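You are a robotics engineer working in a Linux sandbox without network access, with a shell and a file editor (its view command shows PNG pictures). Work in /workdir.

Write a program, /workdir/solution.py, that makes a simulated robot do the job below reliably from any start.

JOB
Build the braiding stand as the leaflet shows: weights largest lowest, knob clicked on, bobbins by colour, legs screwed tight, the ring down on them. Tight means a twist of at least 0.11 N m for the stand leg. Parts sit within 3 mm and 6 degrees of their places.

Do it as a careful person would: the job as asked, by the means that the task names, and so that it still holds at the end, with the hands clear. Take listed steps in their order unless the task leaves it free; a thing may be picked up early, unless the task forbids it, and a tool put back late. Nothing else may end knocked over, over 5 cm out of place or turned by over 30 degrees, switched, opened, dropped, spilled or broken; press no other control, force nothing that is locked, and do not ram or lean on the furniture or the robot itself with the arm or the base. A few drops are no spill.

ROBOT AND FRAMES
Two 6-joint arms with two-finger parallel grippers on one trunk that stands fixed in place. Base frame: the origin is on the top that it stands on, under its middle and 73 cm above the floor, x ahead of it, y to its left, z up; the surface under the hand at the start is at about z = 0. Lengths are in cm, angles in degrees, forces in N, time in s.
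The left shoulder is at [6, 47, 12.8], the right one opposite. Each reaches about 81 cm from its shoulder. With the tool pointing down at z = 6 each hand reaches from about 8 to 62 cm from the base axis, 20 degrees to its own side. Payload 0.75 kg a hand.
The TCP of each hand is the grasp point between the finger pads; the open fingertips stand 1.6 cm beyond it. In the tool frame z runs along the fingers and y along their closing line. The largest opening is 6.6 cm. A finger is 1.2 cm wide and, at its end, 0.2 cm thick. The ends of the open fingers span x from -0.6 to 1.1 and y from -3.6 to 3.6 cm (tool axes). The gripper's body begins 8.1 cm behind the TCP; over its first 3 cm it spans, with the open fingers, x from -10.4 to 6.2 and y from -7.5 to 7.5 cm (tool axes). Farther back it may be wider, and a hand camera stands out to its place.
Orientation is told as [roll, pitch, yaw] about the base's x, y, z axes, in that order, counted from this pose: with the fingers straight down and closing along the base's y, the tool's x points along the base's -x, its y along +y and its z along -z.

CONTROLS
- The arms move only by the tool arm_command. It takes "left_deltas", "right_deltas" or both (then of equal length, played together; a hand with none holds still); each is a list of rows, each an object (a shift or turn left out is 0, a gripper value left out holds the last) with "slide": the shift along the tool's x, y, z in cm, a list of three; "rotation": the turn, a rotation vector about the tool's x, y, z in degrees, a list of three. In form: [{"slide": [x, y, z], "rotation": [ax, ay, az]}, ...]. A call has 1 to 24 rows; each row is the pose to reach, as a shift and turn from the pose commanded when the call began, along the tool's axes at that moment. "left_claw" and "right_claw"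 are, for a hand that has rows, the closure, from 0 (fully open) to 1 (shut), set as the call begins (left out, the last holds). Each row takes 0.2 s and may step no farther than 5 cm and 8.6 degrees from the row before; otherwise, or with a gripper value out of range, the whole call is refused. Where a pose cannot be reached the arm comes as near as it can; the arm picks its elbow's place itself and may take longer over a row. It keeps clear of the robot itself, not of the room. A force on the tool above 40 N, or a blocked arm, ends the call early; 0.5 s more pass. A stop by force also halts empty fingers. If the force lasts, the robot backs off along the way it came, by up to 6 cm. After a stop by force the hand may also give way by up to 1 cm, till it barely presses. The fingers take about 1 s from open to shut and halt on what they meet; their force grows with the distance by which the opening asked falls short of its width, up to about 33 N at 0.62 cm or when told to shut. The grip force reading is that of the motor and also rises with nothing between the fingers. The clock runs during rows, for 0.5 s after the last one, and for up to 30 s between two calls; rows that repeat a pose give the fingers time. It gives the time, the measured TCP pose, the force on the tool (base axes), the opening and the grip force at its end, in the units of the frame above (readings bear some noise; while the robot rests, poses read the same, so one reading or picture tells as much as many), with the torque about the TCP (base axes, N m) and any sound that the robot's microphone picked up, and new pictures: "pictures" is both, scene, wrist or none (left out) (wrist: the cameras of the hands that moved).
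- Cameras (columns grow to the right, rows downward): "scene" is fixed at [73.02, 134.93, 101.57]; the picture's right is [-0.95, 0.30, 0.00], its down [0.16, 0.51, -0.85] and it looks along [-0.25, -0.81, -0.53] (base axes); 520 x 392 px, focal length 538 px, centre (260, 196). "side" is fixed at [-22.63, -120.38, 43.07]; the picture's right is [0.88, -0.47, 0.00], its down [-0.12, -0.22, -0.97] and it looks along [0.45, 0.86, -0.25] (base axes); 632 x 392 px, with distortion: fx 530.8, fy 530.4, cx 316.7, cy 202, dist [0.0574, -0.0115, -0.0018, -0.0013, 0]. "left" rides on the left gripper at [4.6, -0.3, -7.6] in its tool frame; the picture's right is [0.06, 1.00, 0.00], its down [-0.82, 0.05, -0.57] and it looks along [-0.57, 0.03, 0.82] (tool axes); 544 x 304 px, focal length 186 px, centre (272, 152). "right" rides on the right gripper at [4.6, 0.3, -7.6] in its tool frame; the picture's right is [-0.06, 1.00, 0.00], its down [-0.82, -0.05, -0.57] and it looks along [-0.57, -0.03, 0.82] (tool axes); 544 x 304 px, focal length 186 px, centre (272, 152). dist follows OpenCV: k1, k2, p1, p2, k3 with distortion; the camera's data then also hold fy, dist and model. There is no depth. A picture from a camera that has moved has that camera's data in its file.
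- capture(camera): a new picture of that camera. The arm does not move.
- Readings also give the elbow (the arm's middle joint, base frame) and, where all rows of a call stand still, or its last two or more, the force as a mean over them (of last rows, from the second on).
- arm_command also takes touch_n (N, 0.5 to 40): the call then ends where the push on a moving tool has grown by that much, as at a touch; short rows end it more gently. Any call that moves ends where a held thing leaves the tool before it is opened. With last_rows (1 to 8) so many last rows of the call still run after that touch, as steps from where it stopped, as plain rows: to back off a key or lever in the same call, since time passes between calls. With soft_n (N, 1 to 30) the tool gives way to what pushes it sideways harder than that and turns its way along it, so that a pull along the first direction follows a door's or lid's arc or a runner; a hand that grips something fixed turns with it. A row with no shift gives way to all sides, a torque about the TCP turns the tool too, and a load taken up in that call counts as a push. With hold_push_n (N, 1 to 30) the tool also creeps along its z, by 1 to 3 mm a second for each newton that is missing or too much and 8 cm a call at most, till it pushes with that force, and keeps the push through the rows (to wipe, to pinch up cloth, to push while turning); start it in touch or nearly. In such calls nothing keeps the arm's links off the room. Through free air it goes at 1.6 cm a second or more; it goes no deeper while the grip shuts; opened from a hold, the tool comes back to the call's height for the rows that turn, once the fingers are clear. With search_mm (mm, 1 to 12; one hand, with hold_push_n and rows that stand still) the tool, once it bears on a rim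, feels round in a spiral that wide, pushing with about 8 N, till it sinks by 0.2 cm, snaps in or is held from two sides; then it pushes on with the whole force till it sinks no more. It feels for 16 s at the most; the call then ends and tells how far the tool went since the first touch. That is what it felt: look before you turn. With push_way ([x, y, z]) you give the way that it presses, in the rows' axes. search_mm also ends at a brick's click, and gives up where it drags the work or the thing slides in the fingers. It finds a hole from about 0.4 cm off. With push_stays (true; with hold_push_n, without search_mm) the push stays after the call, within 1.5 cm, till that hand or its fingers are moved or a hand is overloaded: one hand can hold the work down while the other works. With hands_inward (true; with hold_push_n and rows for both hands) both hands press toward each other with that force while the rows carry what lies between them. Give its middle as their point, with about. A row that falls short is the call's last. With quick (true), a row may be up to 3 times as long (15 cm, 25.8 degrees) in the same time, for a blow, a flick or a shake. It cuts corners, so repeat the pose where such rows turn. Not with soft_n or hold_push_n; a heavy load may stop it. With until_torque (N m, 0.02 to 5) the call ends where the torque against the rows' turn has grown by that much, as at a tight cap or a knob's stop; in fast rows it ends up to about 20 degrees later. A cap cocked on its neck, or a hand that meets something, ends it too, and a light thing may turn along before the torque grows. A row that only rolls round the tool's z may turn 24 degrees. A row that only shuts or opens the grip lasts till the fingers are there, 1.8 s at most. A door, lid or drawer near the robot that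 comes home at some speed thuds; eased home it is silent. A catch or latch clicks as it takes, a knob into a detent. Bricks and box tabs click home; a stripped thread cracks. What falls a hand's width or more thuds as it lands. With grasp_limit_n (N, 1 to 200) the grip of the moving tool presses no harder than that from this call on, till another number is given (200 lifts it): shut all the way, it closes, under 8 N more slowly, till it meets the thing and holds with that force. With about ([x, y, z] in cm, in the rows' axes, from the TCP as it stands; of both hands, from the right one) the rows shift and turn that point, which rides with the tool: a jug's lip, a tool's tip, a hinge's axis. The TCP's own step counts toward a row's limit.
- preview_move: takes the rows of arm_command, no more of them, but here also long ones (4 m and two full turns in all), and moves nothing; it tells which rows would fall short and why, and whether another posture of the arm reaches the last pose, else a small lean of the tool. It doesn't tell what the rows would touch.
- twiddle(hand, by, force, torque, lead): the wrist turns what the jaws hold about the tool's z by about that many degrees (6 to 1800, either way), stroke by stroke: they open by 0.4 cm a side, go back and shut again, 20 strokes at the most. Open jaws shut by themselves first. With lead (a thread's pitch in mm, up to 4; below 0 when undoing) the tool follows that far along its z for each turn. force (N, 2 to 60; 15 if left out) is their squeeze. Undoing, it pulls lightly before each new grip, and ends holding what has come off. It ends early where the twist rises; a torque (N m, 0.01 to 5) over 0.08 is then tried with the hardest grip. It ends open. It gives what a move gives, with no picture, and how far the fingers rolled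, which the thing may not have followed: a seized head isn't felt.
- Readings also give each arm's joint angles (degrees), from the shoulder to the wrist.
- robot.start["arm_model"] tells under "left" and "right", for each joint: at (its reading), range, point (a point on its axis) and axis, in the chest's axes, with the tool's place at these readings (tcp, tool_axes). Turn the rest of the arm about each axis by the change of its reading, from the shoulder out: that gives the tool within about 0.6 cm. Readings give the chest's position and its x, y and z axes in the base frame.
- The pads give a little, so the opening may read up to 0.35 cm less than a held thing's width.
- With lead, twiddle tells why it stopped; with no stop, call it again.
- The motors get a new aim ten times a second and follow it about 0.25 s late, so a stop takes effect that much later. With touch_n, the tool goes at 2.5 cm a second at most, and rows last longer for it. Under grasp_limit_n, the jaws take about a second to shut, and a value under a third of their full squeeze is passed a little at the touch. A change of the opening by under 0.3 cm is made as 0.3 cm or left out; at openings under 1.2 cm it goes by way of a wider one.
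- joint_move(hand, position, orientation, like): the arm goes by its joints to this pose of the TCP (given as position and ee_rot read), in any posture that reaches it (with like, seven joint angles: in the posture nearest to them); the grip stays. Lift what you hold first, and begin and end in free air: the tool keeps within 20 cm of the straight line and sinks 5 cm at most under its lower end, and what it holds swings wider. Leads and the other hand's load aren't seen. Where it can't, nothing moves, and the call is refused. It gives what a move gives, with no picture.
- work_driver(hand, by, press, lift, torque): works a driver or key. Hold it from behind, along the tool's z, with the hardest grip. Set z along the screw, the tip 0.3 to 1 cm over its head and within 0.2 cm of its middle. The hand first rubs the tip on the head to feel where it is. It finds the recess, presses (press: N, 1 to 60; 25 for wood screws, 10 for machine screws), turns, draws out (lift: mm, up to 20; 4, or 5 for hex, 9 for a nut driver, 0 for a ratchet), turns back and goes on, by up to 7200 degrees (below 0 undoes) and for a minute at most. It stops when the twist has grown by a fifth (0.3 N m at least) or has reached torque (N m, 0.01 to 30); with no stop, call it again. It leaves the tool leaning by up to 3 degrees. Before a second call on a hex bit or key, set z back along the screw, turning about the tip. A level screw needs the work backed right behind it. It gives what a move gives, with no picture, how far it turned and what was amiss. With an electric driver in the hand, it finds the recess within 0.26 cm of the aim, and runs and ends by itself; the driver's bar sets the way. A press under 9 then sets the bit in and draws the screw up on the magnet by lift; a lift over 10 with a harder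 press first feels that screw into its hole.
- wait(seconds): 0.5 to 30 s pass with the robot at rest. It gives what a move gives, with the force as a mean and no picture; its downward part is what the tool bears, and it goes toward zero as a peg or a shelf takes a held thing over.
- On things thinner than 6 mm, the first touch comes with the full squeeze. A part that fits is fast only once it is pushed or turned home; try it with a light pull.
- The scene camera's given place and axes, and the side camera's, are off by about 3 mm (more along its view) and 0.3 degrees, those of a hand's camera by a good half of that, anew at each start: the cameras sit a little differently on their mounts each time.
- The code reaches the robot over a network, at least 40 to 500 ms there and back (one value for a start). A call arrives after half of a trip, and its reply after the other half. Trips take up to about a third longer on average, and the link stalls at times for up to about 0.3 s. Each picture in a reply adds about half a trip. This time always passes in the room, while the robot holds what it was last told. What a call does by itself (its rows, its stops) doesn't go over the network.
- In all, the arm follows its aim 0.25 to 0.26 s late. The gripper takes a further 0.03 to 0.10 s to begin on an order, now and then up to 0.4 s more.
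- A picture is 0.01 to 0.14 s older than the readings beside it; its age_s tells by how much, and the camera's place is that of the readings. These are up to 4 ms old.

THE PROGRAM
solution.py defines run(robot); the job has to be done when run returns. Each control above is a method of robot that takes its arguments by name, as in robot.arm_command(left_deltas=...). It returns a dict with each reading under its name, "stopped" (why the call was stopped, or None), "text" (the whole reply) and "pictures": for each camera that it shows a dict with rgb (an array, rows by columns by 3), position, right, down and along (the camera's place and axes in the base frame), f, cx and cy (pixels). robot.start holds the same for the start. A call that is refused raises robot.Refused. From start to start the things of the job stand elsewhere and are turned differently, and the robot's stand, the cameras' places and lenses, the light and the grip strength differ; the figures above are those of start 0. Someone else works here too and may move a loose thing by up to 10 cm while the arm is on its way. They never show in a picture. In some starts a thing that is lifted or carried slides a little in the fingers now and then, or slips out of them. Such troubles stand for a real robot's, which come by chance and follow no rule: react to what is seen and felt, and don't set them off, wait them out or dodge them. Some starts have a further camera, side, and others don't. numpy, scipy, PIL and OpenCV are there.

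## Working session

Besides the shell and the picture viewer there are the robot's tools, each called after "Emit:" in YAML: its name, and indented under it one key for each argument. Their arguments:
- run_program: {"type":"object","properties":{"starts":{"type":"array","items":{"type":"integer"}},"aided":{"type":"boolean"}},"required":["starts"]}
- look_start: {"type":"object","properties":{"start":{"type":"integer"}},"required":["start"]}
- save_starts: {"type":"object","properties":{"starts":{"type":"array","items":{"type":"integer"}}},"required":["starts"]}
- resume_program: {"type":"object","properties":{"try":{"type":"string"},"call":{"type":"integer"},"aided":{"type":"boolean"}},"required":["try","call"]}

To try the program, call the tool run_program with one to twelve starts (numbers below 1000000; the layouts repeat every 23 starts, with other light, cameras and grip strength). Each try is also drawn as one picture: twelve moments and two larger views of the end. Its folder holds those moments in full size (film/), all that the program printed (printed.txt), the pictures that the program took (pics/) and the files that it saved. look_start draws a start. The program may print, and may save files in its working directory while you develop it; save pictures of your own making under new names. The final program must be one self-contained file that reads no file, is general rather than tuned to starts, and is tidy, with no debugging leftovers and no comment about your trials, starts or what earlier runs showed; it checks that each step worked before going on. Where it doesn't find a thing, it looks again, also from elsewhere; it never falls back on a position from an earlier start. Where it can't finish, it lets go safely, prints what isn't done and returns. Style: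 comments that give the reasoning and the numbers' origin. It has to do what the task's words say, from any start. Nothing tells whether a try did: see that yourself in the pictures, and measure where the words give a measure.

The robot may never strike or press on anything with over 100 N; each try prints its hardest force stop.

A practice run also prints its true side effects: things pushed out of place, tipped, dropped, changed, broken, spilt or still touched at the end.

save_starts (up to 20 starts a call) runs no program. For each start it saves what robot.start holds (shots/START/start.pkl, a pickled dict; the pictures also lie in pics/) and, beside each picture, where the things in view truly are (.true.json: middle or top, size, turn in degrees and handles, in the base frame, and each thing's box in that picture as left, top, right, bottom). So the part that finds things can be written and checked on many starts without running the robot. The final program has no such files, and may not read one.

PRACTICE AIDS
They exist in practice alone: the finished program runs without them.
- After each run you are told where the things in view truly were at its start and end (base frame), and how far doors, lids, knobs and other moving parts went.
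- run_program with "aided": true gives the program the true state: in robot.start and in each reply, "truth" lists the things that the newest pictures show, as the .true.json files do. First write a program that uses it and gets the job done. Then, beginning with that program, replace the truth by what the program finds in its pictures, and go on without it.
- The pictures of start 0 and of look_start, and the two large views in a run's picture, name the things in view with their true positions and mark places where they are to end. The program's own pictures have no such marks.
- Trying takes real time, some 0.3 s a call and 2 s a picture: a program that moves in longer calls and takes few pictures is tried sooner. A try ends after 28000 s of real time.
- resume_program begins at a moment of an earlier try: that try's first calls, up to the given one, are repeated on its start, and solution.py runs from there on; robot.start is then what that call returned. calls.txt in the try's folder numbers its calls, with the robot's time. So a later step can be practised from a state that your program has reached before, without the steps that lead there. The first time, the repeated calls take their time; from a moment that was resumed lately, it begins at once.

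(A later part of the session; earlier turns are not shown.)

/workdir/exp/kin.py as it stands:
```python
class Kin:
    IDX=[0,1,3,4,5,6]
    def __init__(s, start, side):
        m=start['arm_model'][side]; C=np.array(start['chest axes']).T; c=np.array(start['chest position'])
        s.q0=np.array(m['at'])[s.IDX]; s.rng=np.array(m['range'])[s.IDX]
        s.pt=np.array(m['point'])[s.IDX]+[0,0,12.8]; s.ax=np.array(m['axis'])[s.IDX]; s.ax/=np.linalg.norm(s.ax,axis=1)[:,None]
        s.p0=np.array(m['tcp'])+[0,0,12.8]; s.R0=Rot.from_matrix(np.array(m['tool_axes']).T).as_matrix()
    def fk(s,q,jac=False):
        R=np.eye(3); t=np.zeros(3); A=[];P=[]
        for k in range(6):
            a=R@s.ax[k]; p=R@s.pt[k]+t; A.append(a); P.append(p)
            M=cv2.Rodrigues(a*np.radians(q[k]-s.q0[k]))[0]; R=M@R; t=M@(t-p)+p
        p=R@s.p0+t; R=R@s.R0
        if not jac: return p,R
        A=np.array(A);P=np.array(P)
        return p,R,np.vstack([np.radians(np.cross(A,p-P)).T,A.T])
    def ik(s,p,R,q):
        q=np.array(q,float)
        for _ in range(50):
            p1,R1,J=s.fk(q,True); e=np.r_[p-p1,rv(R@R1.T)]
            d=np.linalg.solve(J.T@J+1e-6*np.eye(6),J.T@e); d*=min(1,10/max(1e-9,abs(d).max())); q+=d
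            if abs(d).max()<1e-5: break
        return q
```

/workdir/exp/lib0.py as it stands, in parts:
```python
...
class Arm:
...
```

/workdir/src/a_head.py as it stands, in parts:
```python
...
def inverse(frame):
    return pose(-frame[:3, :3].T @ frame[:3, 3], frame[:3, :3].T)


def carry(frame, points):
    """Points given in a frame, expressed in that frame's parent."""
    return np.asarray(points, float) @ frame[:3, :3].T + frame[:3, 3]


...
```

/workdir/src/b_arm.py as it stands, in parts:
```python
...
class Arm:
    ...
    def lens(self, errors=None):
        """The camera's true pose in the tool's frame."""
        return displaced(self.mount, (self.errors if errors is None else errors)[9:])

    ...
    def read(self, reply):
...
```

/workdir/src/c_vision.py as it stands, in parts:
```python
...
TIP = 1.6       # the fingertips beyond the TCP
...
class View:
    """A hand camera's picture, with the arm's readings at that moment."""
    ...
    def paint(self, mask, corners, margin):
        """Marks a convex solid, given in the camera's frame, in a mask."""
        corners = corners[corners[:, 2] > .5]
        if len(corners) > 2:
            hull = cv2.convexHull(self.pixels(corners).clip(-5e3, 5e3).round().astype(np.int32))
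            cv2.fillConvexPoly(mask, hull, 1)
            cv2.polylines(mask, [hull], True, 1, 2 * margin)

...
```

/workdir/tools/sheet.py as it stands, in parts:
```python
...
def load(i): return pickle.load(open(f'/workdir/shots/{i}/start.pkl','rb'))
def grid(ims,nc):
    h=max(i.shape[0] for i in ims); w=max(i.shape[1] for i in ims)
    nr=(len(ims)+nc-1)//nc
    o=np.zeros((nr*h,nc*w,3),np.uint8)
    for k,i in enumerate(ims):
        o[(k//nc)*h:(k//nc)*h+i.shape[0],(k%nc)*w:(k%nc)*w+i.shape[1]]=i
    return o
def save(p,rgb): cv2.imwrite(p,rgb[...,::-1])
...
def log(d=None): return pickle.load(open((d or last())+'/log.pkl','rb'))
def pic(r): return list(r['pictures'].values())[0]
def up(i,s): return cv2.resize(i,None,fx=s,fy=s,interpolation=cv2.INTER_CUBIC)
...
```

```bash
cd /workdir && cat src/b_arm.py
```

```text
# ---------------------------------------------------------------- the arm

class Arm:
    """Kinematics and friction-aware motion of one arm.

    Joint vectors are (waist, shoulder, elbow, forearm roll, wrist pitch, tool roll) as the motors
    read them. The hand truly lies elsewhere; `errors` holds what Calibration has learnt of that.
    """

    LOW = np.array([-170, -100, 19, -100, 12, -168])    # inside the joint ranges, and clear of the
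    HIGH = np.array([170, 67, 165, 100, 122, 168])      # stretched elbow and the straight wrist
    # Half the band in which an aim can move without its joint following, from slow ramps.
    FRICTION = np.array([.14, .62, .30, .18, .28, .08])
    MOVED = np.array([.05, .08, .12, .11, .11, .11])    # a reading's change beyond its rounding

    def __init__(self, robot, side):
        self.robot, self.side = robot, side
        self.mirror = np.array([1, 1, 1, 1, 1, 1] if side == 'right' else [-1, 1, 1, -1, 1, -1])
        model = robot.start['arm_model'][side]
        points = np.array(model['point'])
        self.shoulder = points[1] + robot.start['chest position']
        upper = points[3] - points[1]
        self.upper = norm(upper)
        self.forearm = norm(points[5] - points[3])
        self.hand = norm(model['tcp'] - points[5])
        # The elbow is offset, so the upper arm leans by this much at a shoulder reading of zero.
        outward = heading(model['at'][0] * self.mirror[0])
        self.crook = np.degrees(np.arctan2(upper @ outward, upper[2])) - model['at'][1]
        self.errors = np.zeros(15)
        self.read(robot.start)
        self.mount = inverse(self.read_pose) @ camera_pose(robot.start['pictures'][side])
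        self.aim = self.q.copy()
        self.droop = np.zeros(6)        # middle of each joint's friction band, as aim - reading

    def chain(self, q):
        """The tool's pose for these joint angles, and its derivative by them."""
        waist = rot_z(q[0])
        forearm = waist @ rot_y(q[1] + q[2])
        rolled = forearm @ rot_z(q[3])
        axes = rolled @ rot_y(q[4]) @ rot_z(q[5])
        elbow = self.shoulder + self.upper * (waist @ rot_y(q[1] + self.crook))[:, 2]
        wrist = elbow + self.forearm * forearm[:, 2]
        tcp = wrist + self.hand * axes[:, 2]
        spin = np.array([UP, waist[:, 1], waist[:, 1], forearm[:, 2], rolled[:, 1], axes[:, 2]])
        lever = tcp - np.array([self.shoulder, self.shoulder, elbow, wrist, wrist, wrist])
        return pose(tcp, axes), np.vstack([np.radians(np.cross(spin, lever)).T, spin.T])

    def angles(self, tool):
        """Elbow-up joint angles for a pose; beyond reach, those of the stretched arm."""
        span = tool[:3, 3] - self.hand * tool[:3, 2] - self.shoulder
        a, b = self.upper, self.forearm
        bend = np.arccos(np.clip((span @ span - a * a - b * b) / (2 * a * b), -1, 1))
        lean = (np.arctan2(norm(span[:2]), span[2])
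                - np.arctan2(b * np.sin(bend), a + b * np.cos(bend)))
        q = [bearing(span), np.degrees(lean) - self.crook, np.degrees(bend) + self.crook]
        rest = (rot_z(q[0]) @ rot_y(q[1] + q[2])).T @ tool[:3, :3]
        return np.array(q + [bearing(rest[:, 2]), np.degrees(np.arccos(np.clip(rest[2, 2], -1, 1))),
                             bearing([-rest[2, 0], rest[2, 1]])])

    def joint_errors(self, q, errors):
        """True minus read joint angles: an offset each, and sag that grows with the lever."""
        lever = -self.chain(q)[1][2]
        return errors[:6] + lever * np.array([0, errors[6], errors[7], 0, errors[8], 0])

    def tool(self, q=None, errors=None):
        """Where the tool truly is at these readings."""
        q = self.q if q is None else q
        errors = self.errors if errors is None else errors
        return self.chain(q + self.joint_errors(q, errors))[0]

    def lens(self, errors=None):
        """The camera's true pose in the tool's frame."""
        return displaced(self.mount, (self.errors if errors is None else errors)[9:])

    def readings_for(self, tool):
        """The readings at which the tool truly has this pose."""
        q = self.angles(tool)
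        return q - self.joint_errors(q, self.errors)

    def margin(self, tool):
        """Degrees left to the nearest joint limit at this pose; below zero it is out of reach."""
        q = self.readings_for(tool)
        return min((q - self.LOW).min(), (self.HIGH - q).min())

    def refined(self, q, read_pose):
        """Joint readings (rounded to 0.1 degree) sharpened by a finer reading of the pose."""
        at, jacobian = self.chain(q)
        weight = 1 / np.array([.012, .012, .012, .04, .04, .04])
        rows = np.vstack([jacobian * weight[:, None], np.eye(6) / .04])
        wanted = np.r_[difference(read_pose, at) * weight, np.zeros(6)]
        return q + np.linalg.lstsq(rows, wanted, rcond=None)[0]

    def read(self, reply):
        side = self.side
        axes = Rotation.from_euler('xyz', reply[side + '_ee_rot'], degrees=True).as_matrix()
        self.read_pose = pose(reply[side + '_position'], axes @ TOOL_DOWN)
        joints = np.delete(reply[side + '_joint angles'], 2) * self.mirror
        self.q = self.refined(joints, self.read_pose)
        self.width = reply[side + '_grip_width']
        self.force = np.array(reply[side + '_contact_force'])
        self.reply = reply

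    def send(self, aims, **options):
        """Plays a list of joint aims, one a row, in as many calls as that takes."""
        for first in range(0, len(aims), 24):
            back = inverse(self.chain(self.aim)[0])
            batch = aims[first:first + 24]
            steps = [back @ self.chain(q)[0] for q in batch]
            rows = [{'slide': s[:3, 3].tolist(), 'rotation': turn_of(s[:3, :3]).tolist()}
                    for s in steps]
            self.read(self.robot.arm_command(**{self.side + '_deltas': rows}, **options))
            self.aim = batch[-1].copy()
            if self.reply['stopped']:
                self.aim = self.q + self.droop
                raise Failure(f"the {self.side} arm was stopped: {self.reply['stopped']}")

    def follow(self, path, learn=True):
        """Moves through a list of joint readings.

        Each aim leads its reading by the friction in the direction of travel, so all joints set
        off together and the tool keeps to the path. Joints that stay rest mid-band. Where a joint
        ends up tells where its band now lies.
        """
        start, aims = self.q.copy(), []
        way = np.zeros(6)
        for before, q in zip([start] + path[:-1], path):
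            way = np.where(abs(q - before) > .02, np.sign(q - before), way)
            aims.append(q + self.droop + way * self.FRICTION)
        self.send(aims)
        if learn:
            moved = abs(self.q - start) > self.MOVED
            seen = self.aim - self.q - np.where(way, way, np.sign(self.q - start)) * self.FRICTION
            self.droop += np.where(moved, .7 * (seen - self.droop), .1 * way)

    def glide(self, route, pace=3.5):
        """Follows route(t), a true tool pose for t from 0 to 1, easing in and out."""
        probes = [route(t) for t in np.linspace(0, 1, 9)]
        steps = np.array([difference(b, a) for a, b in zip(probes, probes[1:])])
        # A row may step 5 cm and 8.6 degrees; the easing's peak speed is pi / 2 of its mean.
        rows = 8 * max(norm(steps[:, :3], axis=1).max() / pace, norm(steps[:, 3:], axis=1).max() / 7)
        count = int(rows * np.pi / 2) + 1
        times = (1 - np.cos(np.pi * np.arange(1, count + 1) / count)) / 2
        self.follow([self.readings_for(route(t)) for t in times])

    def straight(self, goal, pace=2.):
        start = self.tool()
        change = difference(goal, start)
        self.glide(lambda t: displaced(start, change * t), pace)

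    def grip(self, width):
        """Opens or shuts to a width; zero squeezes with the full force."""
        rows = 3 + int(abs(self.width - width) * .8)
        self.send([self.aim] * rows, **{self.side + '_claw': 1 - min(width, OPEN) / OPEN})

    def look(self):
        picture = self.robot.capture(camera=self.side)['pictures'][self.side]
        self.q = self.refined(self.q, camera_pose(picture) @ inverse(self.mount))
        return View(picture, self)
```

```bash
cd /workdir && cat src/c_vision.py && cat tools/sheet.py && cat exp/lib0.py
```

```text
# ---------------------------------------------------------------- seeing

OPEN = 6.6      # the fingers' largest opening
TIP = 1.6       # the fingertips beyond the TCP

# Directions in log colour. Ratios of channels hardly change with shade or exposure.
BRIGHT = np.ones(3) / 3
REDDER = np.array([1., -1., 0.])    # wood against the green table
WARMER = np.array([1., 0., -1.])    # brass against wood, wood against steel


def camera_pose(picture):
    axes = np.c_[picture['right'], picture['down'], picture['along']]
    return pose(picture['position'], Rotation.from_matrix(axes).as_matrix())


def finger_solids(width):
    """Blade and knuckle of both fingers in the tool's frame, as the other hand's camera sees them."""
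    solids = []
    for sign in (-1, 1):
        inner = width / 2 - .05
        tip = box((-.65, .65), (inner, inner + .35), (TIP + .05,))
        root = box((-2.9, 2.9), (inner, inner + 2.5), (-4.3, -5.6))
        solids += [np.vstack([tip, root]) * [1, sign, 1]]
    return solids


class Piece:
    """A convex solid, or a flat mark on one, whose outline a picture should show.

    `colour` is the direction in log colour that is higher inside than outside, by `least` or more;
    without it the piece only hides others. `trust` weighs its edge points.
    """

    def __init__(self, corners, colour=None, least=.08, trust=1., layer=0):
        self.corners, self.colour, self.least, self.trust = corners, colour, least, trust
        self.layer = layer      # -1: lies under all else, 0: ordered by distance, 1: a mark on top
        self.middle = corners.mean(0)


class View:
    """A hand camera's picture, with the arm's readings at that moment."""

    def __init__(self, picture, arm):
        self.arm, self.q, self.width = arm, arm.q.copy(), arm.width
        self.rgb, self.focal = picture['rgb'], picture['f']
        self.centre = np.array([picture['cx'], picture['cy']]) - .5
        self.log = np.log(self.rgb.astype(np.float32) + 10)     # the offset tames noise in the dark
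        self.hidden = np.zeros(self.rgb.shape[:2], np.uint8)
        for solid in finger_solids(arm.width):
            self.paint(self.hidden, carry(inverse(arm.lens()), solid), 4)

    @property
    def camera(self):
        return self.arm.tool(self.q) @ self.arm.lens()

    def pixels(self, points):
        """Pixel places of points in the camera's frame."""
        return points[..., :2] / np.maximum(points[..., 2:], .3) * self.focal + self.centre

    def paint(self, mask, corners, margin):
        """Marks a convex solid, given in the camera's frame, in a mask."""
        corners = corners[corners[:, 2] > .5]
        if len(corners) > 2:
            hull = cv2.convexHull(self.pixels(corners).clip(-5e3, 5e3).round().astype(np.int32))
            cv2.fillConvexPoly(mask, hull, 1)
            cv2.polylines(mask, [hull], True, 1, 2 * margin)

    def shows(self, pixels, hidden=None):
        """Which of these pixels lie in the picture and clear of the fingers."""
        hidden = self.hidden if hidden is None else hidden
        at = pixels.round().astype(int)
        inside = ((at > 1) & (at < np.array(hidden.shape[::-1]) - 2)).all(-1)
        inside[inside] = hidden[at[inside][:, 1], at[inside][:, 0]] == 0
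        return inside

    def sample(self, pixels):
        """Log colours at a two-dimensional array of pixel places."""
        return cv2.remap(self.log, pixels.astype(np.float32), None, cv2.INTER_LINEAR,
                         borderMode=cv2.BORDER_REPLICATE)

    def outline(self, frame, corners, gap):
        """Points `gap` pixels apart on a convex solid's outline, and the outward normals there."""
        seen = carry(frame, corners)
        corners, seen = corners[seen[:, 2] > .5], seen[seen[:, 2] > .5]
        if len(corners) < 3:
            return np.zeros((0, 3)), np.zeros((0, 2))
        pixels = self.pixels(seen)
        a = cv2.convexHull(pixels.astype(np.float32), returnPoints=False)[:, 0]
        b = np.roll(a, -1)
        sides = pixels[b] - pixels[a]
        lengths = norm(sides, axis=1) + 1e-9
        ends = np.r_[0, np.cumsum(lengths)]
        along = np.arange(gap / 2, ends[-1], gap)
        k = np.searchsorted(ends, along) - 1
        t = (along - ends[k]) / lengths[k]
        t = t * seen[a[k], 2] / (t * seen[a[k], 2] + (1 - t) * seen[b[k], 2])   # undo perspective
        points = corners[a[k]] + (corners[b[k]] - corners[a[k]]) * t[:, None]
        return points, np.c_[sides[k, 1], -sides[k, 0]] / lengths[k, None]

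    def edges(self, pixels, normals, colours, reach):
        """Offset along each normal of the best colour step within reach, and that step's size."""
        offsets = np.arange(-reach - 3, reach + 3.01, .5)
        line = pixels[:, None] + normals[:, None] * offsets[None, :, None]
        aside = .8 * np.c_[-normals[:, 1], normals[:, 0]][:, None]
        profile = ((self.sample(line + aside) + self.sample(line - aside)) / 2 * colours[:, None]).sum(2)
        taps = np.arange(-6, 7) * .5
        kernel = -taps * np.exp(-(taps / .9) ** 2 / 2)
        step = cv2.filter2D(profile, -1, kernel[None] / kernel[kernel > 0].sum())[:, 5:-5]
        offsets = offsets[6:-6]
        left, mid, right = step[:, :-2], step[:, 1:-1], step[:, 2:]
        score = np.where((mid > left) & (mid >= right), mid * np.exp(-.7 * (offsets / reach) ** 2), 0)
        best = np.arange(len(pixels)), score.argmax(1)
        a, b, c = left[best], mid[best], right[best]
        peak = offsets[best[1]] + (.25 * (a - c) / np.minimum(a - 2 * b + c, -1e-6)).clip(-.5, .5)
        return peak, np.where(score[best] > 0, b, 0)

    def match(self, frame, pieces, reach, hidden):
        """Pairs the pieces' visible outline points with edges of the picture."""
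        hidden, found = hidden.copy(), []
        order = sorted(range(len(pieces)),
                       key=lambda k: (-pieces[k].layer, norm(carry(frame, pieces[k].middle))))
        for k in order:
            piece = pieces[k]
            if piece.colour is not None:
                points, normals = self.outline(frame, piece.corners, 2.)
                keep = self.shows(self.pixels(carry(frame, points)), hidden)
                found.append((points[keep], normals[keep], np.full(keep.sum(), k)))
            if piece.layer == 0:
                self.paint(hidden, carry(frame, piece.corners), 2)
        points, normals, which = (np.concatenate(column) for column in zip(*found))
        pixels = self.pixels(carry(frame, points))
        if not len(points):
            return points, normals, pixels, which, np.zeros(0)
        colours = np.array([np.zeros(3) if p.colour is None else p.colour for p in pieces])
        offsets, steps = self.edges(pixels, normals, colours[which], reach)
        trust = np.array([p.trust for p in pieces])[which]
        trust[steps < np.array([p.least for p in pieces])[which]] = 0
        return points, normals, pixels + normals * offsets[:, None], which, trust

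    def fit(self, pieces, guess, spread, reaches, hidden=None):
        """Moves a model, from a guess in the camera's frame, till its outlines lie on edges.

        `spread` is the guess's covariance; `reaches` are the search distances in pixels, round by
        round. Neighbouring edge points share their errors, so each counts as good to only 0.8 px.
        """
        hidden = self.hidden if hidden is None else hidden
        prior, frame = np.linalg.inv(spread), guess
        for reach in reaches:
            points, normals, targets, which, trust = self.match(frame, pieces, reach, hidden)
            scale = max(.8, reach * .3)
            for _ in range(3):
                seen = carry(frame, points)
                miss = ((targets - self.pixels(seen)) * normals).sum(1)
                depth = seen[:, 2:]
                slope = self.focal / depth * np.c_[normals, -(normals * seen[:, :2]).sum(1) / depth[:, 0]]
                rows = np.c_[slope, np.radians(np.cross(seen - frame[:3, 3], slope))]
                weight = trust / (1 + (miss / scale) ** 2) ** 2 / scale ** 2
                information = rows.T @ (rows * weight[:, None]) + prior
                pull = rows.T @ (miss * weight) - prior @ difference(frame, guess)
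                frame = displaced(frame, np.linalg.solve(information, pull))
        return Fit(frame, np.linalg.inv(information), which, (trust > 0) & (abs(miss) < 1.2))


class Fit:
    """A model's pose in the camera's frame, and how well the picture bears it out."""

    def __init__(self, frame, spread, which, good):
        self.frame, self.spread, self.which, self.good = frame, spread, which, good
        self.count = int(good.sum())

    def share(self, pieces=None):
        """The part of the (chosen) pieces' visible outline that lies on an edge."""
        good = self.good if pieces is None else self.good[np.isin(self.which, pieces)]
        return good.sum() / (len(good) + 4)


def spread_in(axes, shift, tilt):
    """Covariance of a pose whose errors along and about the given axes have these sizes."""
    root = np.zeros((6, 6))
    root[:3, :3], root[3:, 3:] = axes * shift, axes * tilt
    return root @ root.T


import pickle, numpy as np, cv2, sys
def load(i): return pickle.load(open(f'/workdir/shots/{i}/start.pkl','rb'))
def grid(ims,nc):
    h=max(i.shape[0] for i in ims); w=max(i.shape[1] for i in ims)
    nr=(len(ims)+nc-1)//nc
    o=np.zeros((nr*h,nc*w,3),np.uint8)
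    for k,i in enumerate(ims):
        o[(k//nc)*h:(k//nc)*h+i.shape[0],(k%nc)*w:(k%nc)*w+i.shape[1]]=i
    return o
def save(p,rgb): cv2.imwrite(p,rgb[...,::-1])
import glob
def last(k=1): return sorted(glob.glob('/workdir/runs/*'),key=lambda s:int(s.split('/')[-1].split('_')[0]))[-k]
def log(d=None): return pickle.load(open((d or last())+'/log.pkl','rb'))
def pic(r): return list(r['pictures'].values())[0]
def up(i,s): return cv2.resize(i,None,fx=s,fy=s,interpolation=cv2.INTER_CUBIC)
def plot(series,w=500,h=260,title=''):
    o=np.full((h,w,3),255,np.uint8); X=np.concatenate([s[0] for s in series]); Y=np.concatenate([s[1] for s in series])
    x0,x1,y0,y1=X.min(),X.max()+1e-9,Y.min(),Y.max()+1e-9
    f=lambda x,y:np.c_[40+(np.asarray(x)-x0)/(x1-x0)*(w-50),h-20-(np.asarray(y)-y0)/(y1-y0)*(h-40)].astype(np.int32)
    for y in np.linspace(y0,y1,5):
        p=f([x0,x1],[y,y]); cv2.line(o,tuple(p[0]),tuple(p[1]),(220,220,220)); cv2.putText(o,'%.2f'%y,(0,p[0][1]+4),0,.35,(0,0,0))
    for s,c in zip(series,[(255,0,0),(0,0,255),(0,150,0),(0,0,0),(200,0,200),(200,150,0)]*5):
        p=f(*s[:2])
        if len(s)<3: cv2.polylines(o,[p],False,c,1,cv2.LINE_AA)
        for q in p: cv2.circle(o,tuple(q),2,c,-1)
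    cv2.putText(o,'%s  x %.2f..%.2f'%(title,x0,x1),(50,h-4),0,.45,(0,0,0)); return o
import numpy as np, cv2, pickle, time
from scipy.spatial.transform import Rotation as Rot
R0 = np.diag([-1., 1., -1.])
def rot_of(rpy): return Rot.from_euler('xyz', rpy, degrees=True).as_matrix() @ R0
def rpy_of(R): return Rot.from_matrix(R @ R0).as_euler('xyz', degrees=True)
def rv(R): return Rot.from_matrix(R).as_rotvec(degrees=True)
def mat(v): return Rot.from_rotvec(v, degrees=True).as_matrix()
LOG=[]
class Arm:
    def __init__(s, robot, side):
        s.robot=robot; s.side=side; s.take(robot.start); s.pc=s.p.copy(); s.Rc=s.R.copy()
    def take(s, r):
        s.r=r; s.p=np.array(r[s.side+'_position']); s.R=rot_of(r[s.side+'_ee_rot']); s.F=np.array(r[s.side+'_contact_force']); s.w=r[s.side+'_grip_width']
        s.q=np.array(r[s.side+'_joint angles'])
    def go(s, p=None, R=None, claw=None, step=3., astep=6., hold=0, **kw):
        p=s.pc if p is None else np.array(p,float); R=s.Rc if R is None else R
        d=s.Rc.T@(p-s.pc); a=rv(s.Rc.T@R)
        n=int(max(1,np.ceil(np.linalg.norm(d)/step),np.ceil(np.linalg.norm(a)/astep)))
        if n+hold>24:
            s.go((s.pc+p)/2, s.Rc@mat(a/2), claw, step, astep); return s.go(p,R,None,step,astep,hold,**kw)
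        rows=[{'slide':(d*k/n).tolist(),'rotation':(a*k/n).tolist()} for k in list(range(1,n+1))+[n]*hold]
        args={s.side+'_deltas':rows}
        if claw is not None: args[s.side+'_claw']=claw
        r=s.robot.arm_command(**args,**kw); s.take(r); s.pc=p.copy(); s.Rc=R.copy()
        if r['stopped']: print('STOPPED',r['stopped'])
        return r
    def show(s,tag=''):
        print(tag,s.side,'t',s.r['time'],'cmd',np.round(s.pc,2),np.round(rpy_of(s.Rc),1),'err',np.round(s.p-s.pc,2),np.round(rv(s.R@s.Rc.T),1),'F',s.F,'w',s.w,'q',s.q)
    def snap(s,tag=''):
        r=s.robot.capture(camera=s.side)
        r['tag']=tag; r['side']=s.side; LOG.append(r); return r
def dump(name='log.pkl'): pickle.dump(LOG,open(name,'wb'))
def snap(A,tag):
    r=A.snap(tag); r['read']={k:v for k,v in A.r.items() if k not in('truth','pictures')}; return r
def az(side,p): return np.degrees(np.arctan2(p[1]-(47 if side=='left' else -47),p[0]-6))
def settle(A,p,R,n=3,tol=.15,**kw):
    p=np.array(p,float); A.go(p+(A.pc-A.p)*0,R,**kw)
    for _ in range(n):
        e=p-A.p
        if np.linalg.norm(e)<tol: break
        A.go(A.pc+e*.9,mat(rv(R@A.R.T)*.7)@A.Rc)
def thing(robot,name,k=0): return [t for t in robot.start['truth']['things'] if t['name']==name][k] if isinstance(robot.start['truth'],dict) else [t for t in robot.start['truth'] if t['name']==name][k]
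```

View /workdir/start0/pics/000_scene.png

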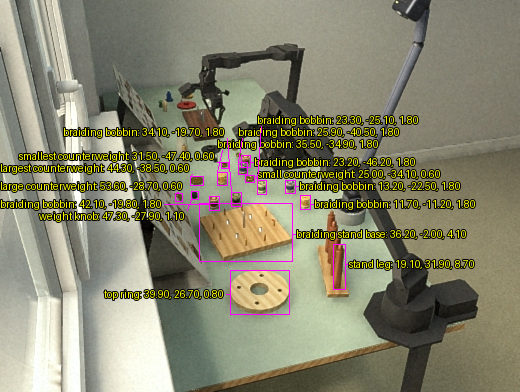

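```bash
cd /workdir && cat shots/0/pics/000_scene.true.json | head -c 4500; echo; cat exp/vis0.py; cat exp/e5.py; cat tools/t4.py
```

```text
{"time_s": 0.0, "things": [{"name": "braiding stand base", "centre": [36.2, -2.0, 4.1], "size": [23.0, 23.0, 8.2], "yaw": -83.0, "tilt": 0, "foot_top_z": [0.0, 8.2], "box": [199, 203, 292, 261]}, {"name": "largest counterweight", "centre": [44.3, -38.5, 0.6], "size": [4.8, 4.8, 1.2], "yaw": -36.0, "tilt": 0, "foot_top_z": [0.0, 1.2], "box": [190, 176, 203, 185]}, {"name": "large counterweight", "centre": [53.6, -28.7, 0.6], "size": [4.1, 4.1, 1.2], "yaw": -22.0, "tilt": 0, "foot_top_z": [0.0, 1.2], "box": [175, 193, 182, 201]}, {"name": "small counterweight", "centre": [25.0, -34.1, 0.6], "size": [3.4, 3.4, 1.2], "yaw": -127.0, "tilt": 0, "foot_top_z": [0.0, 1.2], "box": [245, 175, 254, 182]}, {"name": "smallest counterweight", "centre": [31.5, -47.4, 0.6], "size": [2.7, 2.7, 1.2], "yaw": 113.0, "tilt": 0, "foot_top_z": [0.0, 1.2], "box": [221, 162, 228, 168]}, {"name": "braiding bobbin", "centre": [42.1, -19.8, 1.8], "size": [3.4, 3.4, 3.6], "yaw": -119.0, "tilt": 0, "foot_top_z": [0.0, 3.6], "box": [209, 196, 219, 210]}, {"name": "braiding bobbin", "centre": [23.2, -46.2, 1.8], "size": [3.4, 3.4, 3.6], "yaw": -7.0, "tilt": 0, "foot_top_z": [0.0, 3.6], "box": [241, 155, 250, 167]}, {"name": "braiding bobbin", "centre": [11.7, -11.2, 1.8], "size": [3.4, 3.4, 3.6], "yaw": 109.0, "tilt": 0, "foot_top_z": [0.0, 3.6], "box": [300, 195, 310, 209]}, {"name": "braiding bobbin", "centre": [35.5, -34.9, 1.8], "size": [3.4, 3.4, 3.6], "yaw": -150.0, "tilt": 0, "foot_top_z": [0.0, 3.6], "box": [217, 172, 227, 185]}, {"name": "braiding bobbin", "centre": [25.9, -40.5, 1.8], "size": [3.4, 3.4, 3.6], "yaw": 104.0, "tilt": 0, "foot_top_z": [0.0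, 3.6], "box": [238, 162, 247, 174]}, {"name": "braiding bobbin", "centre": [13.2, -22.5, 1.8], "size": [3.4, 3.4, 3.6], "yaw": -109.0, "tilt": 0, "foot_top_z": [0.0, 3.6], "box": [285, 180, 295, 193]}, {"name": "braiding bobbin", "centre": [23.3, -25.1, 1.8], "size": [3.4, 3.4, 3.6], "yaw": 32.0, "tilt": 0, "foot_top_z": [0.0, 3.6], "box": [257, 180, 266, 194]}, {"name": "braiding bobbin", "centre": [34.1, -19.7, 1.8], "size": [3.4, 3.4, 3.6], "yaw": -63.0, "tilt": 0, "foot_top_z": [0.0, 3.6], "box": [231, 192, 241, 206]}, {"name": "top ring", "centre": [39.9, 26.7, 0.8], "size": [16.1, 16.1, 1.6], "yaw": -68.0, "tilt": 0, "foot_top_z": [0.0, 1.6], "box": [230, 270, 289, 314]}, {"name": "weight knob", "centre": [47.3, -27.9, 1.1], "size": [2.2, 2.2, 2.2], "yaw": -88.0, "tilt": 0, "foot_top_z": [0.0, 2.2], "box": [191, 191, 198, 199]}, {"name": "stand leg", "centre": [19.1, 31.9, 8.7], "size": [2.2, 2.2, 14.5], "yaw": -105.0, "tilt": 0, "foot_top_z": [1.4, 15.9], "box": [333, 244, 345, 289]}]}
import numpy as np, cv2
from scipy.spatial.transform import Rotation as Rot
def T_of(R,p):
    T=np.eye(4); T[:3,:3]=R; T[:3,3]=p; return T
def inv(T): return T_of(T[:3,:3].T,-T[:3,:3].T@T[:3,3])
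def app(T,X): return X@T[:3,:3].T+T[:3,3]
def rodr(v): return cv2.Rodrigues(np.asarray(v,float))[0]
def rz(a): return rodr([0,0,np.radians(a)])
class View:
    def __init__(s,p,w=6.6,side='right'):
        s.rgb=p['rgb']; s.f=p['f']; s.c0=np.array([p['cx'],p['cy']])-.5
        s.T=T_of(Rot.from_matrix(np.c_[p['right'],p['down'],p['along']]).as_matrix(),p['position'])
        s.log=np.log(s.rgb.astype(np.float32)+10)
        m=np.ones(s.rgb.shape[:2],np.uint8)
        L=np.array([[-20,178],[110,142],[212,106],[220,130],[160,310],[-20,310]]); R=np.array([[560,146],[480,130],[333,99],[328,125],[415,310],[560,310]])
        for P in (L,R):
            if side=='left': P=P*[-1,1]+[543,0]
            cv2.fillPoly(m,[P.astype(np.int32)],0)
        s.free=m
    def px(s,X): return X[...,:2]/X[...,2:]*s.f+s.c0
def lathe(profile,at=(0,0,0),n=32):
    a=np.arange(n)*2*np.pi/n
    return np.vstack([np.c_[r*np.cos(a),r*np.sin(a),np.full(n,z)] for r,z in profile])+at
def outline(v,T,V,gap=2.):
    """points on the outline of a convex solid, with outward normals"""
    Xc=app(T,V); ok=Xc[:,2]>1
    if ok.sum()<3: return np.zeros((0,3)),np.zeros((0,2)),np.zeros((0,2))
    V=V[ok]; Xc=Xc[ok]; u=v.px(Xc); h=cv2.convexHull(u.astype(np.float32),returnPoints=False)[:,0]
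    a,b=h,np.roll(h,-1); d=u[b]-u[a]; l=np.linalg.norm(d,axis=1)+1e-9; cum=np.r_[0,np.cumsum(l)]
    s=np.arange(gap/2,min(cum[-1],6000),gap); k=np.searchsorted(cum,s)-1; t=(s-cum[k])/l[k]
    za,zb=Xc[a[k],2],Xc[b[k],2]; t=t*za/(t*za+(1-t)*zb)
    return V[a[k]]+(V[b[k]]-V[a[k]])*t[:,None], np.c_[d[k,1],-d[k,0]]/l[k,None], u[h]
def edges(v,u,n,col,reach,sig=.9):
    s=np.arange(-reach-3,reach+3.01,.5); t=np.c_[-n[:,1],n[:,0]]
    prof=0
    for o in (-.8,.8):
        g=(u+t*o)[:,None]+n[:,None]*s[None,:,None]
        prof=prof+cv2.remap(v.log,g.astype(np.float32),None,cv2.INTER_LINEAR,borderMode=cv2.BORDER_REPLICATE)/2
    sig1=(prof*col[:,None]).sum(2)
    x=np.arange(-6,7)*.5; k=-x*np.exp(-x*x/2/sig**2); k/=k[k>0].sum()
    resp=cv2.filter2D(sig1,-1,k[None].astype(sig1.dtype))[:,5:-5]; s=s[5:-5]
    peak=(resp[:,1:-1]>resp[:,:-2])&(resp[:,1:-1]>=resp[:,2:])
    sc=np.where(peak,resp[:,1:-1]*np.exp(-(s[1:-1]/reach)**2*.7),-9); i=sc.argmax(1)+1; r=np.arange(len(u))
    a,b,c=resp[r,i-1],resp[r,i],resp[r,i+1]
    return s[i]+.25*(a-c)/np.minimum(a-2*b+c,-1e-6), np.where(sc.max(1)>-9,b,0)
RG=np.array([1,-1,0.]); RB=np.array([1,0,-1.]); LUM=np.ones(3)/3
G=dict(th=1.6,bev=.12,pa=9.3,pb=3.1,ph=2.2,pr=.25,sa=4.0,sh=1.2,sr=.4,rr=.35,rh=8.2,ch=.1)
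def base_solids(G):
    h,t,b=11.5,G['th'],G['bev']; sq=np.array([[1,1],[1,-1],[-1,-1],[-1,1.]])
    S=[(np.vstack([np.c_[sq*(h-i),np.full(4,z)] for i,z in((b,0),(0,b),(0,t-b),(b,t))]),RG,.06)]
    c=G['ch']
    for x,y in np.vstack([sq*[G['pa'],G['pb']],sq*[G['pb'],G['pa']]]):
        r=G['pr'];H=t+G['ph']; S.append((lathe([(r,t),(r,H-c),(r-c,H)],(x,y,0),16),RB*.6-LUM*.5,.1))
    for x,y in sq*G['sa']:
        r=G['sr'];H=t+G['sh']; S.append((lathe([(r,t),(r,H-c),(r-c,H)],(x,y,0),16),-RB,.08))
    r=G['rr'];H=G['rh']; S.append((lathe([(r,t),(r,H-c),(r-c,H)],(0,0,0),16),-RB*.5-LUM*.6,.08))
    return S
def measure(v,T,S,reach):
    out=[]
    for k,(V,col,thr) in enumerate(S):
        X,n,poly=outline(v,T,V,4. if k==0 else 1.5)
        out.append([X,n,np.tile(col,(len(X),1)),np.full(len(X),thr),np.full(len(X),k)])
    X,n,col,thr,k=[np.concatenate(a) for a in zip(*out)]
    u=v.px(app(T,X)); ok=(u[:,0]>2)&(u[:,0]<541)&(u[:,1]>2)&(u[:,1]<301)
    ok[ok]=v.free[u[ok,1].round().astype(int),u[ok,0].round().astype(int)]>0
    X,n,col,thr,k,u=[a[ok] for a in (X,n,col,thr,k,u)]
    d,c=edges(v,u,n,col,reach); ok=c>thr
    return X[ok],n[ok],(u+n*d[:,None])[ok],k[ok],d[ok]
def fit(v,T,S,sched=(20,20,14,10,6,4,3,2,2),sp=(2,2,2,.1,.1,.1)):
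    T0=T.copy()
    for reach in sched:
        X,n,tg,k,d=measure(v,T,S if reach<7 else S[:1],reach)
        for _ in range(3):
            Xc=app(T,X); r=((tg-v.px(Xc))*n).sum(1); z=Xc[:,2:]
            g=np.c_[n/z,-(n*Xc[:,:2]).sum(1,keepdims=True)/z**2]*v.f
            J=np.c_[g,np.cross(Xc,g)]; w=1/(1+(r/(reach*.25))**2)**2/(reach*.25)**2
            D=T@inv(T0); x=np.r_[D[:3,3],cv2.Rodrigues(D[:3,:3])[0][:,0]]; P=np.diag(1/np.array(sp)**2)
            dx=np.linalg.solve(J.T@(J*w[:,None])+P,J.T@(r*w)-P@x); T=T_of(rodr(dx[3:]),dx[:3])@T
    return T,(X,n,tg,k,r)
def draw(v,T,S,m=None,s=3):
    o=cv2.resize(v.rgb,None,fx=s,fy=s,interpolation=cv2.INTER_CUBIC)
    for V,_,_ in S:
        p=outline(v,T,V)[2]
        if len(p): cv2.polylines(o,[(((p+.5)*s-.5)*16).astype(np.int32)],True,(0,0,255),1,cv2.LINE_AA,4)
    if m is not None:
        for p in m[2]: cv2.circle(o,tuple(((p+.5)*s-.5).round().astype(int)),1,(255,0,0),-1)
    return o
def run(robot):
    L=Arm(robot,'left'); A=Arm(robot,'right'); K=Kin(robot.start,'right')
    L.go([30,30,30],rot_of([0,0,0]))
    def jm():
        r=robot.joint_move(hand='right',position=[36,-10,15],orientation=[0,0,52]); A.take(r); A.pc=np.array([36,-10,15.]); A.Rc=rot_of([0,0,52]); A.show('jm')
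    jm()
    r=robot.preview_move(right_deltas=[{'slide':[0,0,0]},{'slide':[-30,0,0]}]); print(r)
    for k in range(4):
        A.go([20,-30,15],rot_of([0,0,40])); A.go([45,-45,20],rot_of([0,-20,0])); A.go([36,-20,25],rot_of([0,0,40])); A.go([36,-10,15],rot_of([0,0,52])); A.show('loop')
    jm()
    qc=K.ik(A.pc,A.Rc,A.q[K.IDX]); out=[]
    def step(q,tag,**kw):
        p,R=K.fk(q); r=A.go(p,R,**kw); qm=K.ik(A.p,A.R,A.q[K.IDX])
        out.append((tag,q.copy(),qm,A.q[K.IDX],A.F,r['time'],r['right_torque']))
    for s in np.r_[np.arange(1,41),np.arange(39,-1,-1)]*.1:
        step(qc+s*np.array([1,-1,1,1,1,1]),0)
    for s in np.r_[np.arange(1,9),np.arange(7,-1,-1),np.arange(1,9),np.arange(7,-1,-1)]*1.:
        step(qc+s*np.array([1,-1,1,1,1,1]),1)
    for s in np.r_[np.arange(1,9),np.arange(7,-1,-1),np.arange(1,9),np.arange(7,-1,-1)]*1.:
        step(qc+s*np.array([1,-1,1,1,1,1]),2,step=.2)
    pickle.dump(out,open('fric.pkl','wb')); dump()
import sys; sys.path[:0]=['tools','exp']
from sheet import *; from vis0 import *; from lib0 import *
exec(open('exp/kin.py').read())
from scipy.optimize import least_squares
np.set_printoptions(precision=2,suppress=True,linewidth=200)
D=pickle.load(open('exp/cal.pkl','rb'))
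for s in (1,2,6,8,17):
  for side in ('right','left'):
    d=[x for x in D if x[0]==s and x[1]==side and x[7]>250]
    K=Kin({'arm_model':d[0][6],'chest axes':np.eye(3),'chest position':[0,0,0]},side)
    st=load(s); p=st['pictures'][side]; X=inv(T_of(rot_of(st[side+'_ee_rot']),st[side+'_position']))@View(p).T
    Q=[];FK=[]
    for x in d:
        Tt=x[3]@inv(X); q=K.ik(Tt[:3,3],Tt[:3,:3],np.array(x[2][side+'_joint angles'])[K.IDX]); Q.append(q)
    def res(z,pr=True):
        o=[]
        for x,q in zip(d,Q):
            p,R,J=K.fk(q,True)
            p,R=K.fk(q+z[:6]+z[15:21]*J[2]*-1)
            Tc=T_of(R,p)@X@T_of(mat(z[9:12]),z[6:9]); TB=x[4]@T_of(rz(z[14]),[z[12],z[13],0])
            E=inv(T_of(np.eye(3),[0,0,0]))@inv(Tc)@TB@inv(x[5])   # error in the camera frame
            pt=np.array([0,-3,12.]); o.append(np.r_[(app(E,pt)-pt)/.04,rv(E[:3,:3])/.15])
        if not pr: return np.array(o)*[.04,.04,.04,.15,.15,.15]
        return np.r_[np.ravel(o),z/np.r_[[3]*6,[.2]*3,[.2]*3,.03,.03,.3,[1]*6]]
    r=least_squares(res,np.zeros(21),loss='soft_l1'); z=r.x
    print(s,side,'dq',z[:6],'cam',z[6:12],'sag',z[[16,17,19]],'rms',np.sqrt((res(z,False)**2).mean(0)), 'X',X[:3,3])
```

```bash
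cd /workdir && df -h . | tail -1; cat tools/t7.py; ls runs; ls runs/006_start0 runs/006_start0/pics | head -40; du -sh runs
```

```text
/dev/vda        252G  1.7G   80G   3% /
import sys; sys.path[:0]=['tools','exp']
from sheet import *
for f in ('a_head','b_arm','c_vision'): exec(open(f'src/{f}.py').read())
np.set_printoptions(precision=3,suppress=True,linewidth=200)
class R: pass
for i in (0,3,7,17):
    R.start=load(i)
    for s in ('left','right'):
        a=Arm(R,s); print(a.upper,a.forearm,a.hand,a.crook,difference(a.chain(a.q)[0],a.read_pose),a.angles(a.read_pose)-a.q)
R.start=load(0); a=Arm(R,'right'); ims=[]
for r in [r for r in log('runs/009_start0') if r['tag']=='claw'][::2]:
    a.read(r); v=View(pic(r),a); o=np.clip(v.rgb*1.5,0,255).astype(np.uint8)
    cv2.drawContours(o,cv2.findContours(v.hidden,cv2.RETR_LIST,cv2.CHAIN_APPROX_NONE)[0],-1,(255,0,0)); ims.append(o[80:])
save('view/a.png',grid(ims,3))
003_start5
004_start0
005_start0
006_start0
007_start1
007_start17
007_start2
007_start6
007_start8
008_start0
009_start0
runs/006_start0:
calls.txt
film
film.png
log.pkl
pics
printed.txt
solution.py

runs/006_start0/pics:
000_left.json
000_left.png
000_right.json
000_right.png
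000_scene.json
000_scene.png
000_side.json
000_side.png
002_right.json
002_right.png
005_right.json
005_right.png
010_right.json
010_right.png
014_right.json
014_right.png
017_right.json
017_right.png
021_right.json
021_right.png
024_right.json
024_right.png
028_right.json
028_right.png
031_right.json
031_right.png
035_right.json
035_right.png
038_right.json
038_right.png
201M	runs
```

```bash
cd /workdir && cat > tools/t7.py <<'E'
import sys; sys.path[:0]=['tools','exp']
from sheet import *
for f in ('a_head','b_arm','c_vision'): exec(open(f'src/{f}.py').read())
def finger_solids(width):
    solids = []
    for sign in (-1, 1):
        inner = width / 2 - .05
        tip = box((-.65, .65), (inner, inner + .35), (TIP + .05,))
        back = box((-2.4,2.4), (inner, inner+.5), (-4.3,))
        root = box((-1, 2.9), (inner, inner + 2.5), (-4.3, -6.8))
        solids += [np.vstack([tip, back, root]) * [1, sign, 1]]
    return solids
class R: pass
R.start=load(0); a=Arm(R,'right'); ims=[]
L=[r for r in log('runs/009_start0') if r['tag']=='claw']
for r in [L[0],L[len(L)//2-1],L[-1]]:
    a.read(r); v=View(pic(r),a); o=up(np.clip((v.rgb/255.)**.55*290,0,255).astype(np.uint8),2)
    for s in finger_solids(a.width):
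        h=np.zeros_like(v.hidden); v.paint(h,carry(inverse(a.lens()),s),0)
        cv2.drawContours(o,[c*2 for c in cv2.findContours(h,cv2.RETR_LIST,cv2.CHAIN_APPROX_NONE)[0]],-1,(255,0,0))
    ims.append(o[180:])
save('view/a.png',grid(ims,1))
E
python3 tools/t7.py
```

```text
(no output)
```

View /workdir/view/a.png

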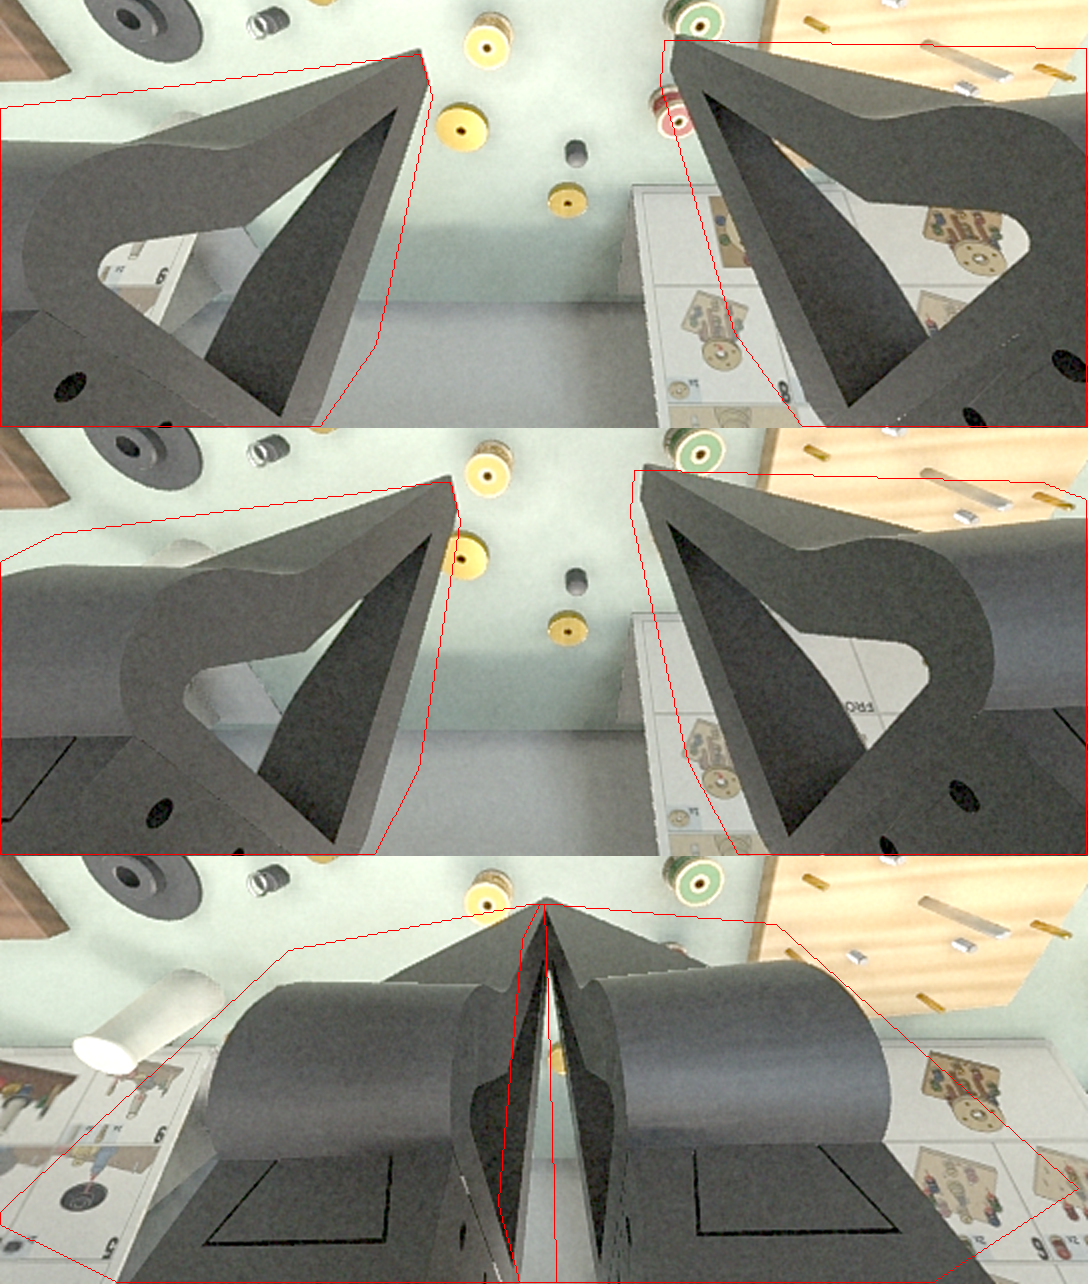

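```bash
cd /workdir && python3 - <<'E'
import re
s=open('src/c_vision.py').read()
a=s.index('def finger_solids'); b=s.index('class Piece')
s=s[:a]+'''def finger_solids(width):
    """Blade and knuckle of both fingers in the tool's frame, traced in the hand's own pictures."""
    blade = np.vstack([box((-.65, .65), (0, .25), (TIP + .1,)), box((-1.75, 1.75), (2.3,), (-3.5,)),
                       box((-2.2, 2.8), (.25,), (-5,)), box((-2,), (.3, 2.6), (-7,))])
    knuckle = box((1, 2.9), (.25, 2.7), (-5.05, -7))
    return [(solid + [0, width / 2, 0]) * [1, sign, 1] for solid in (blade, knuckle) for sign in (-1, 1)]


'''+s[b:]
open('src/c_vision.py','w').write(s)
t=open('tools/t7.py').read()
a=t.index('def finger_solids'); b=t.index('class R')
open('tools/t7.py','w').write(t[:a]+t[b:].replace('o=up(','o=(').replace(',2)\n',')\n').replace('c*2','c').replace('180:','80:').replace('grid(ims,1)','grid(ims,3)'))
E
python3 tools/t7.py
```

```text
(no output)
```

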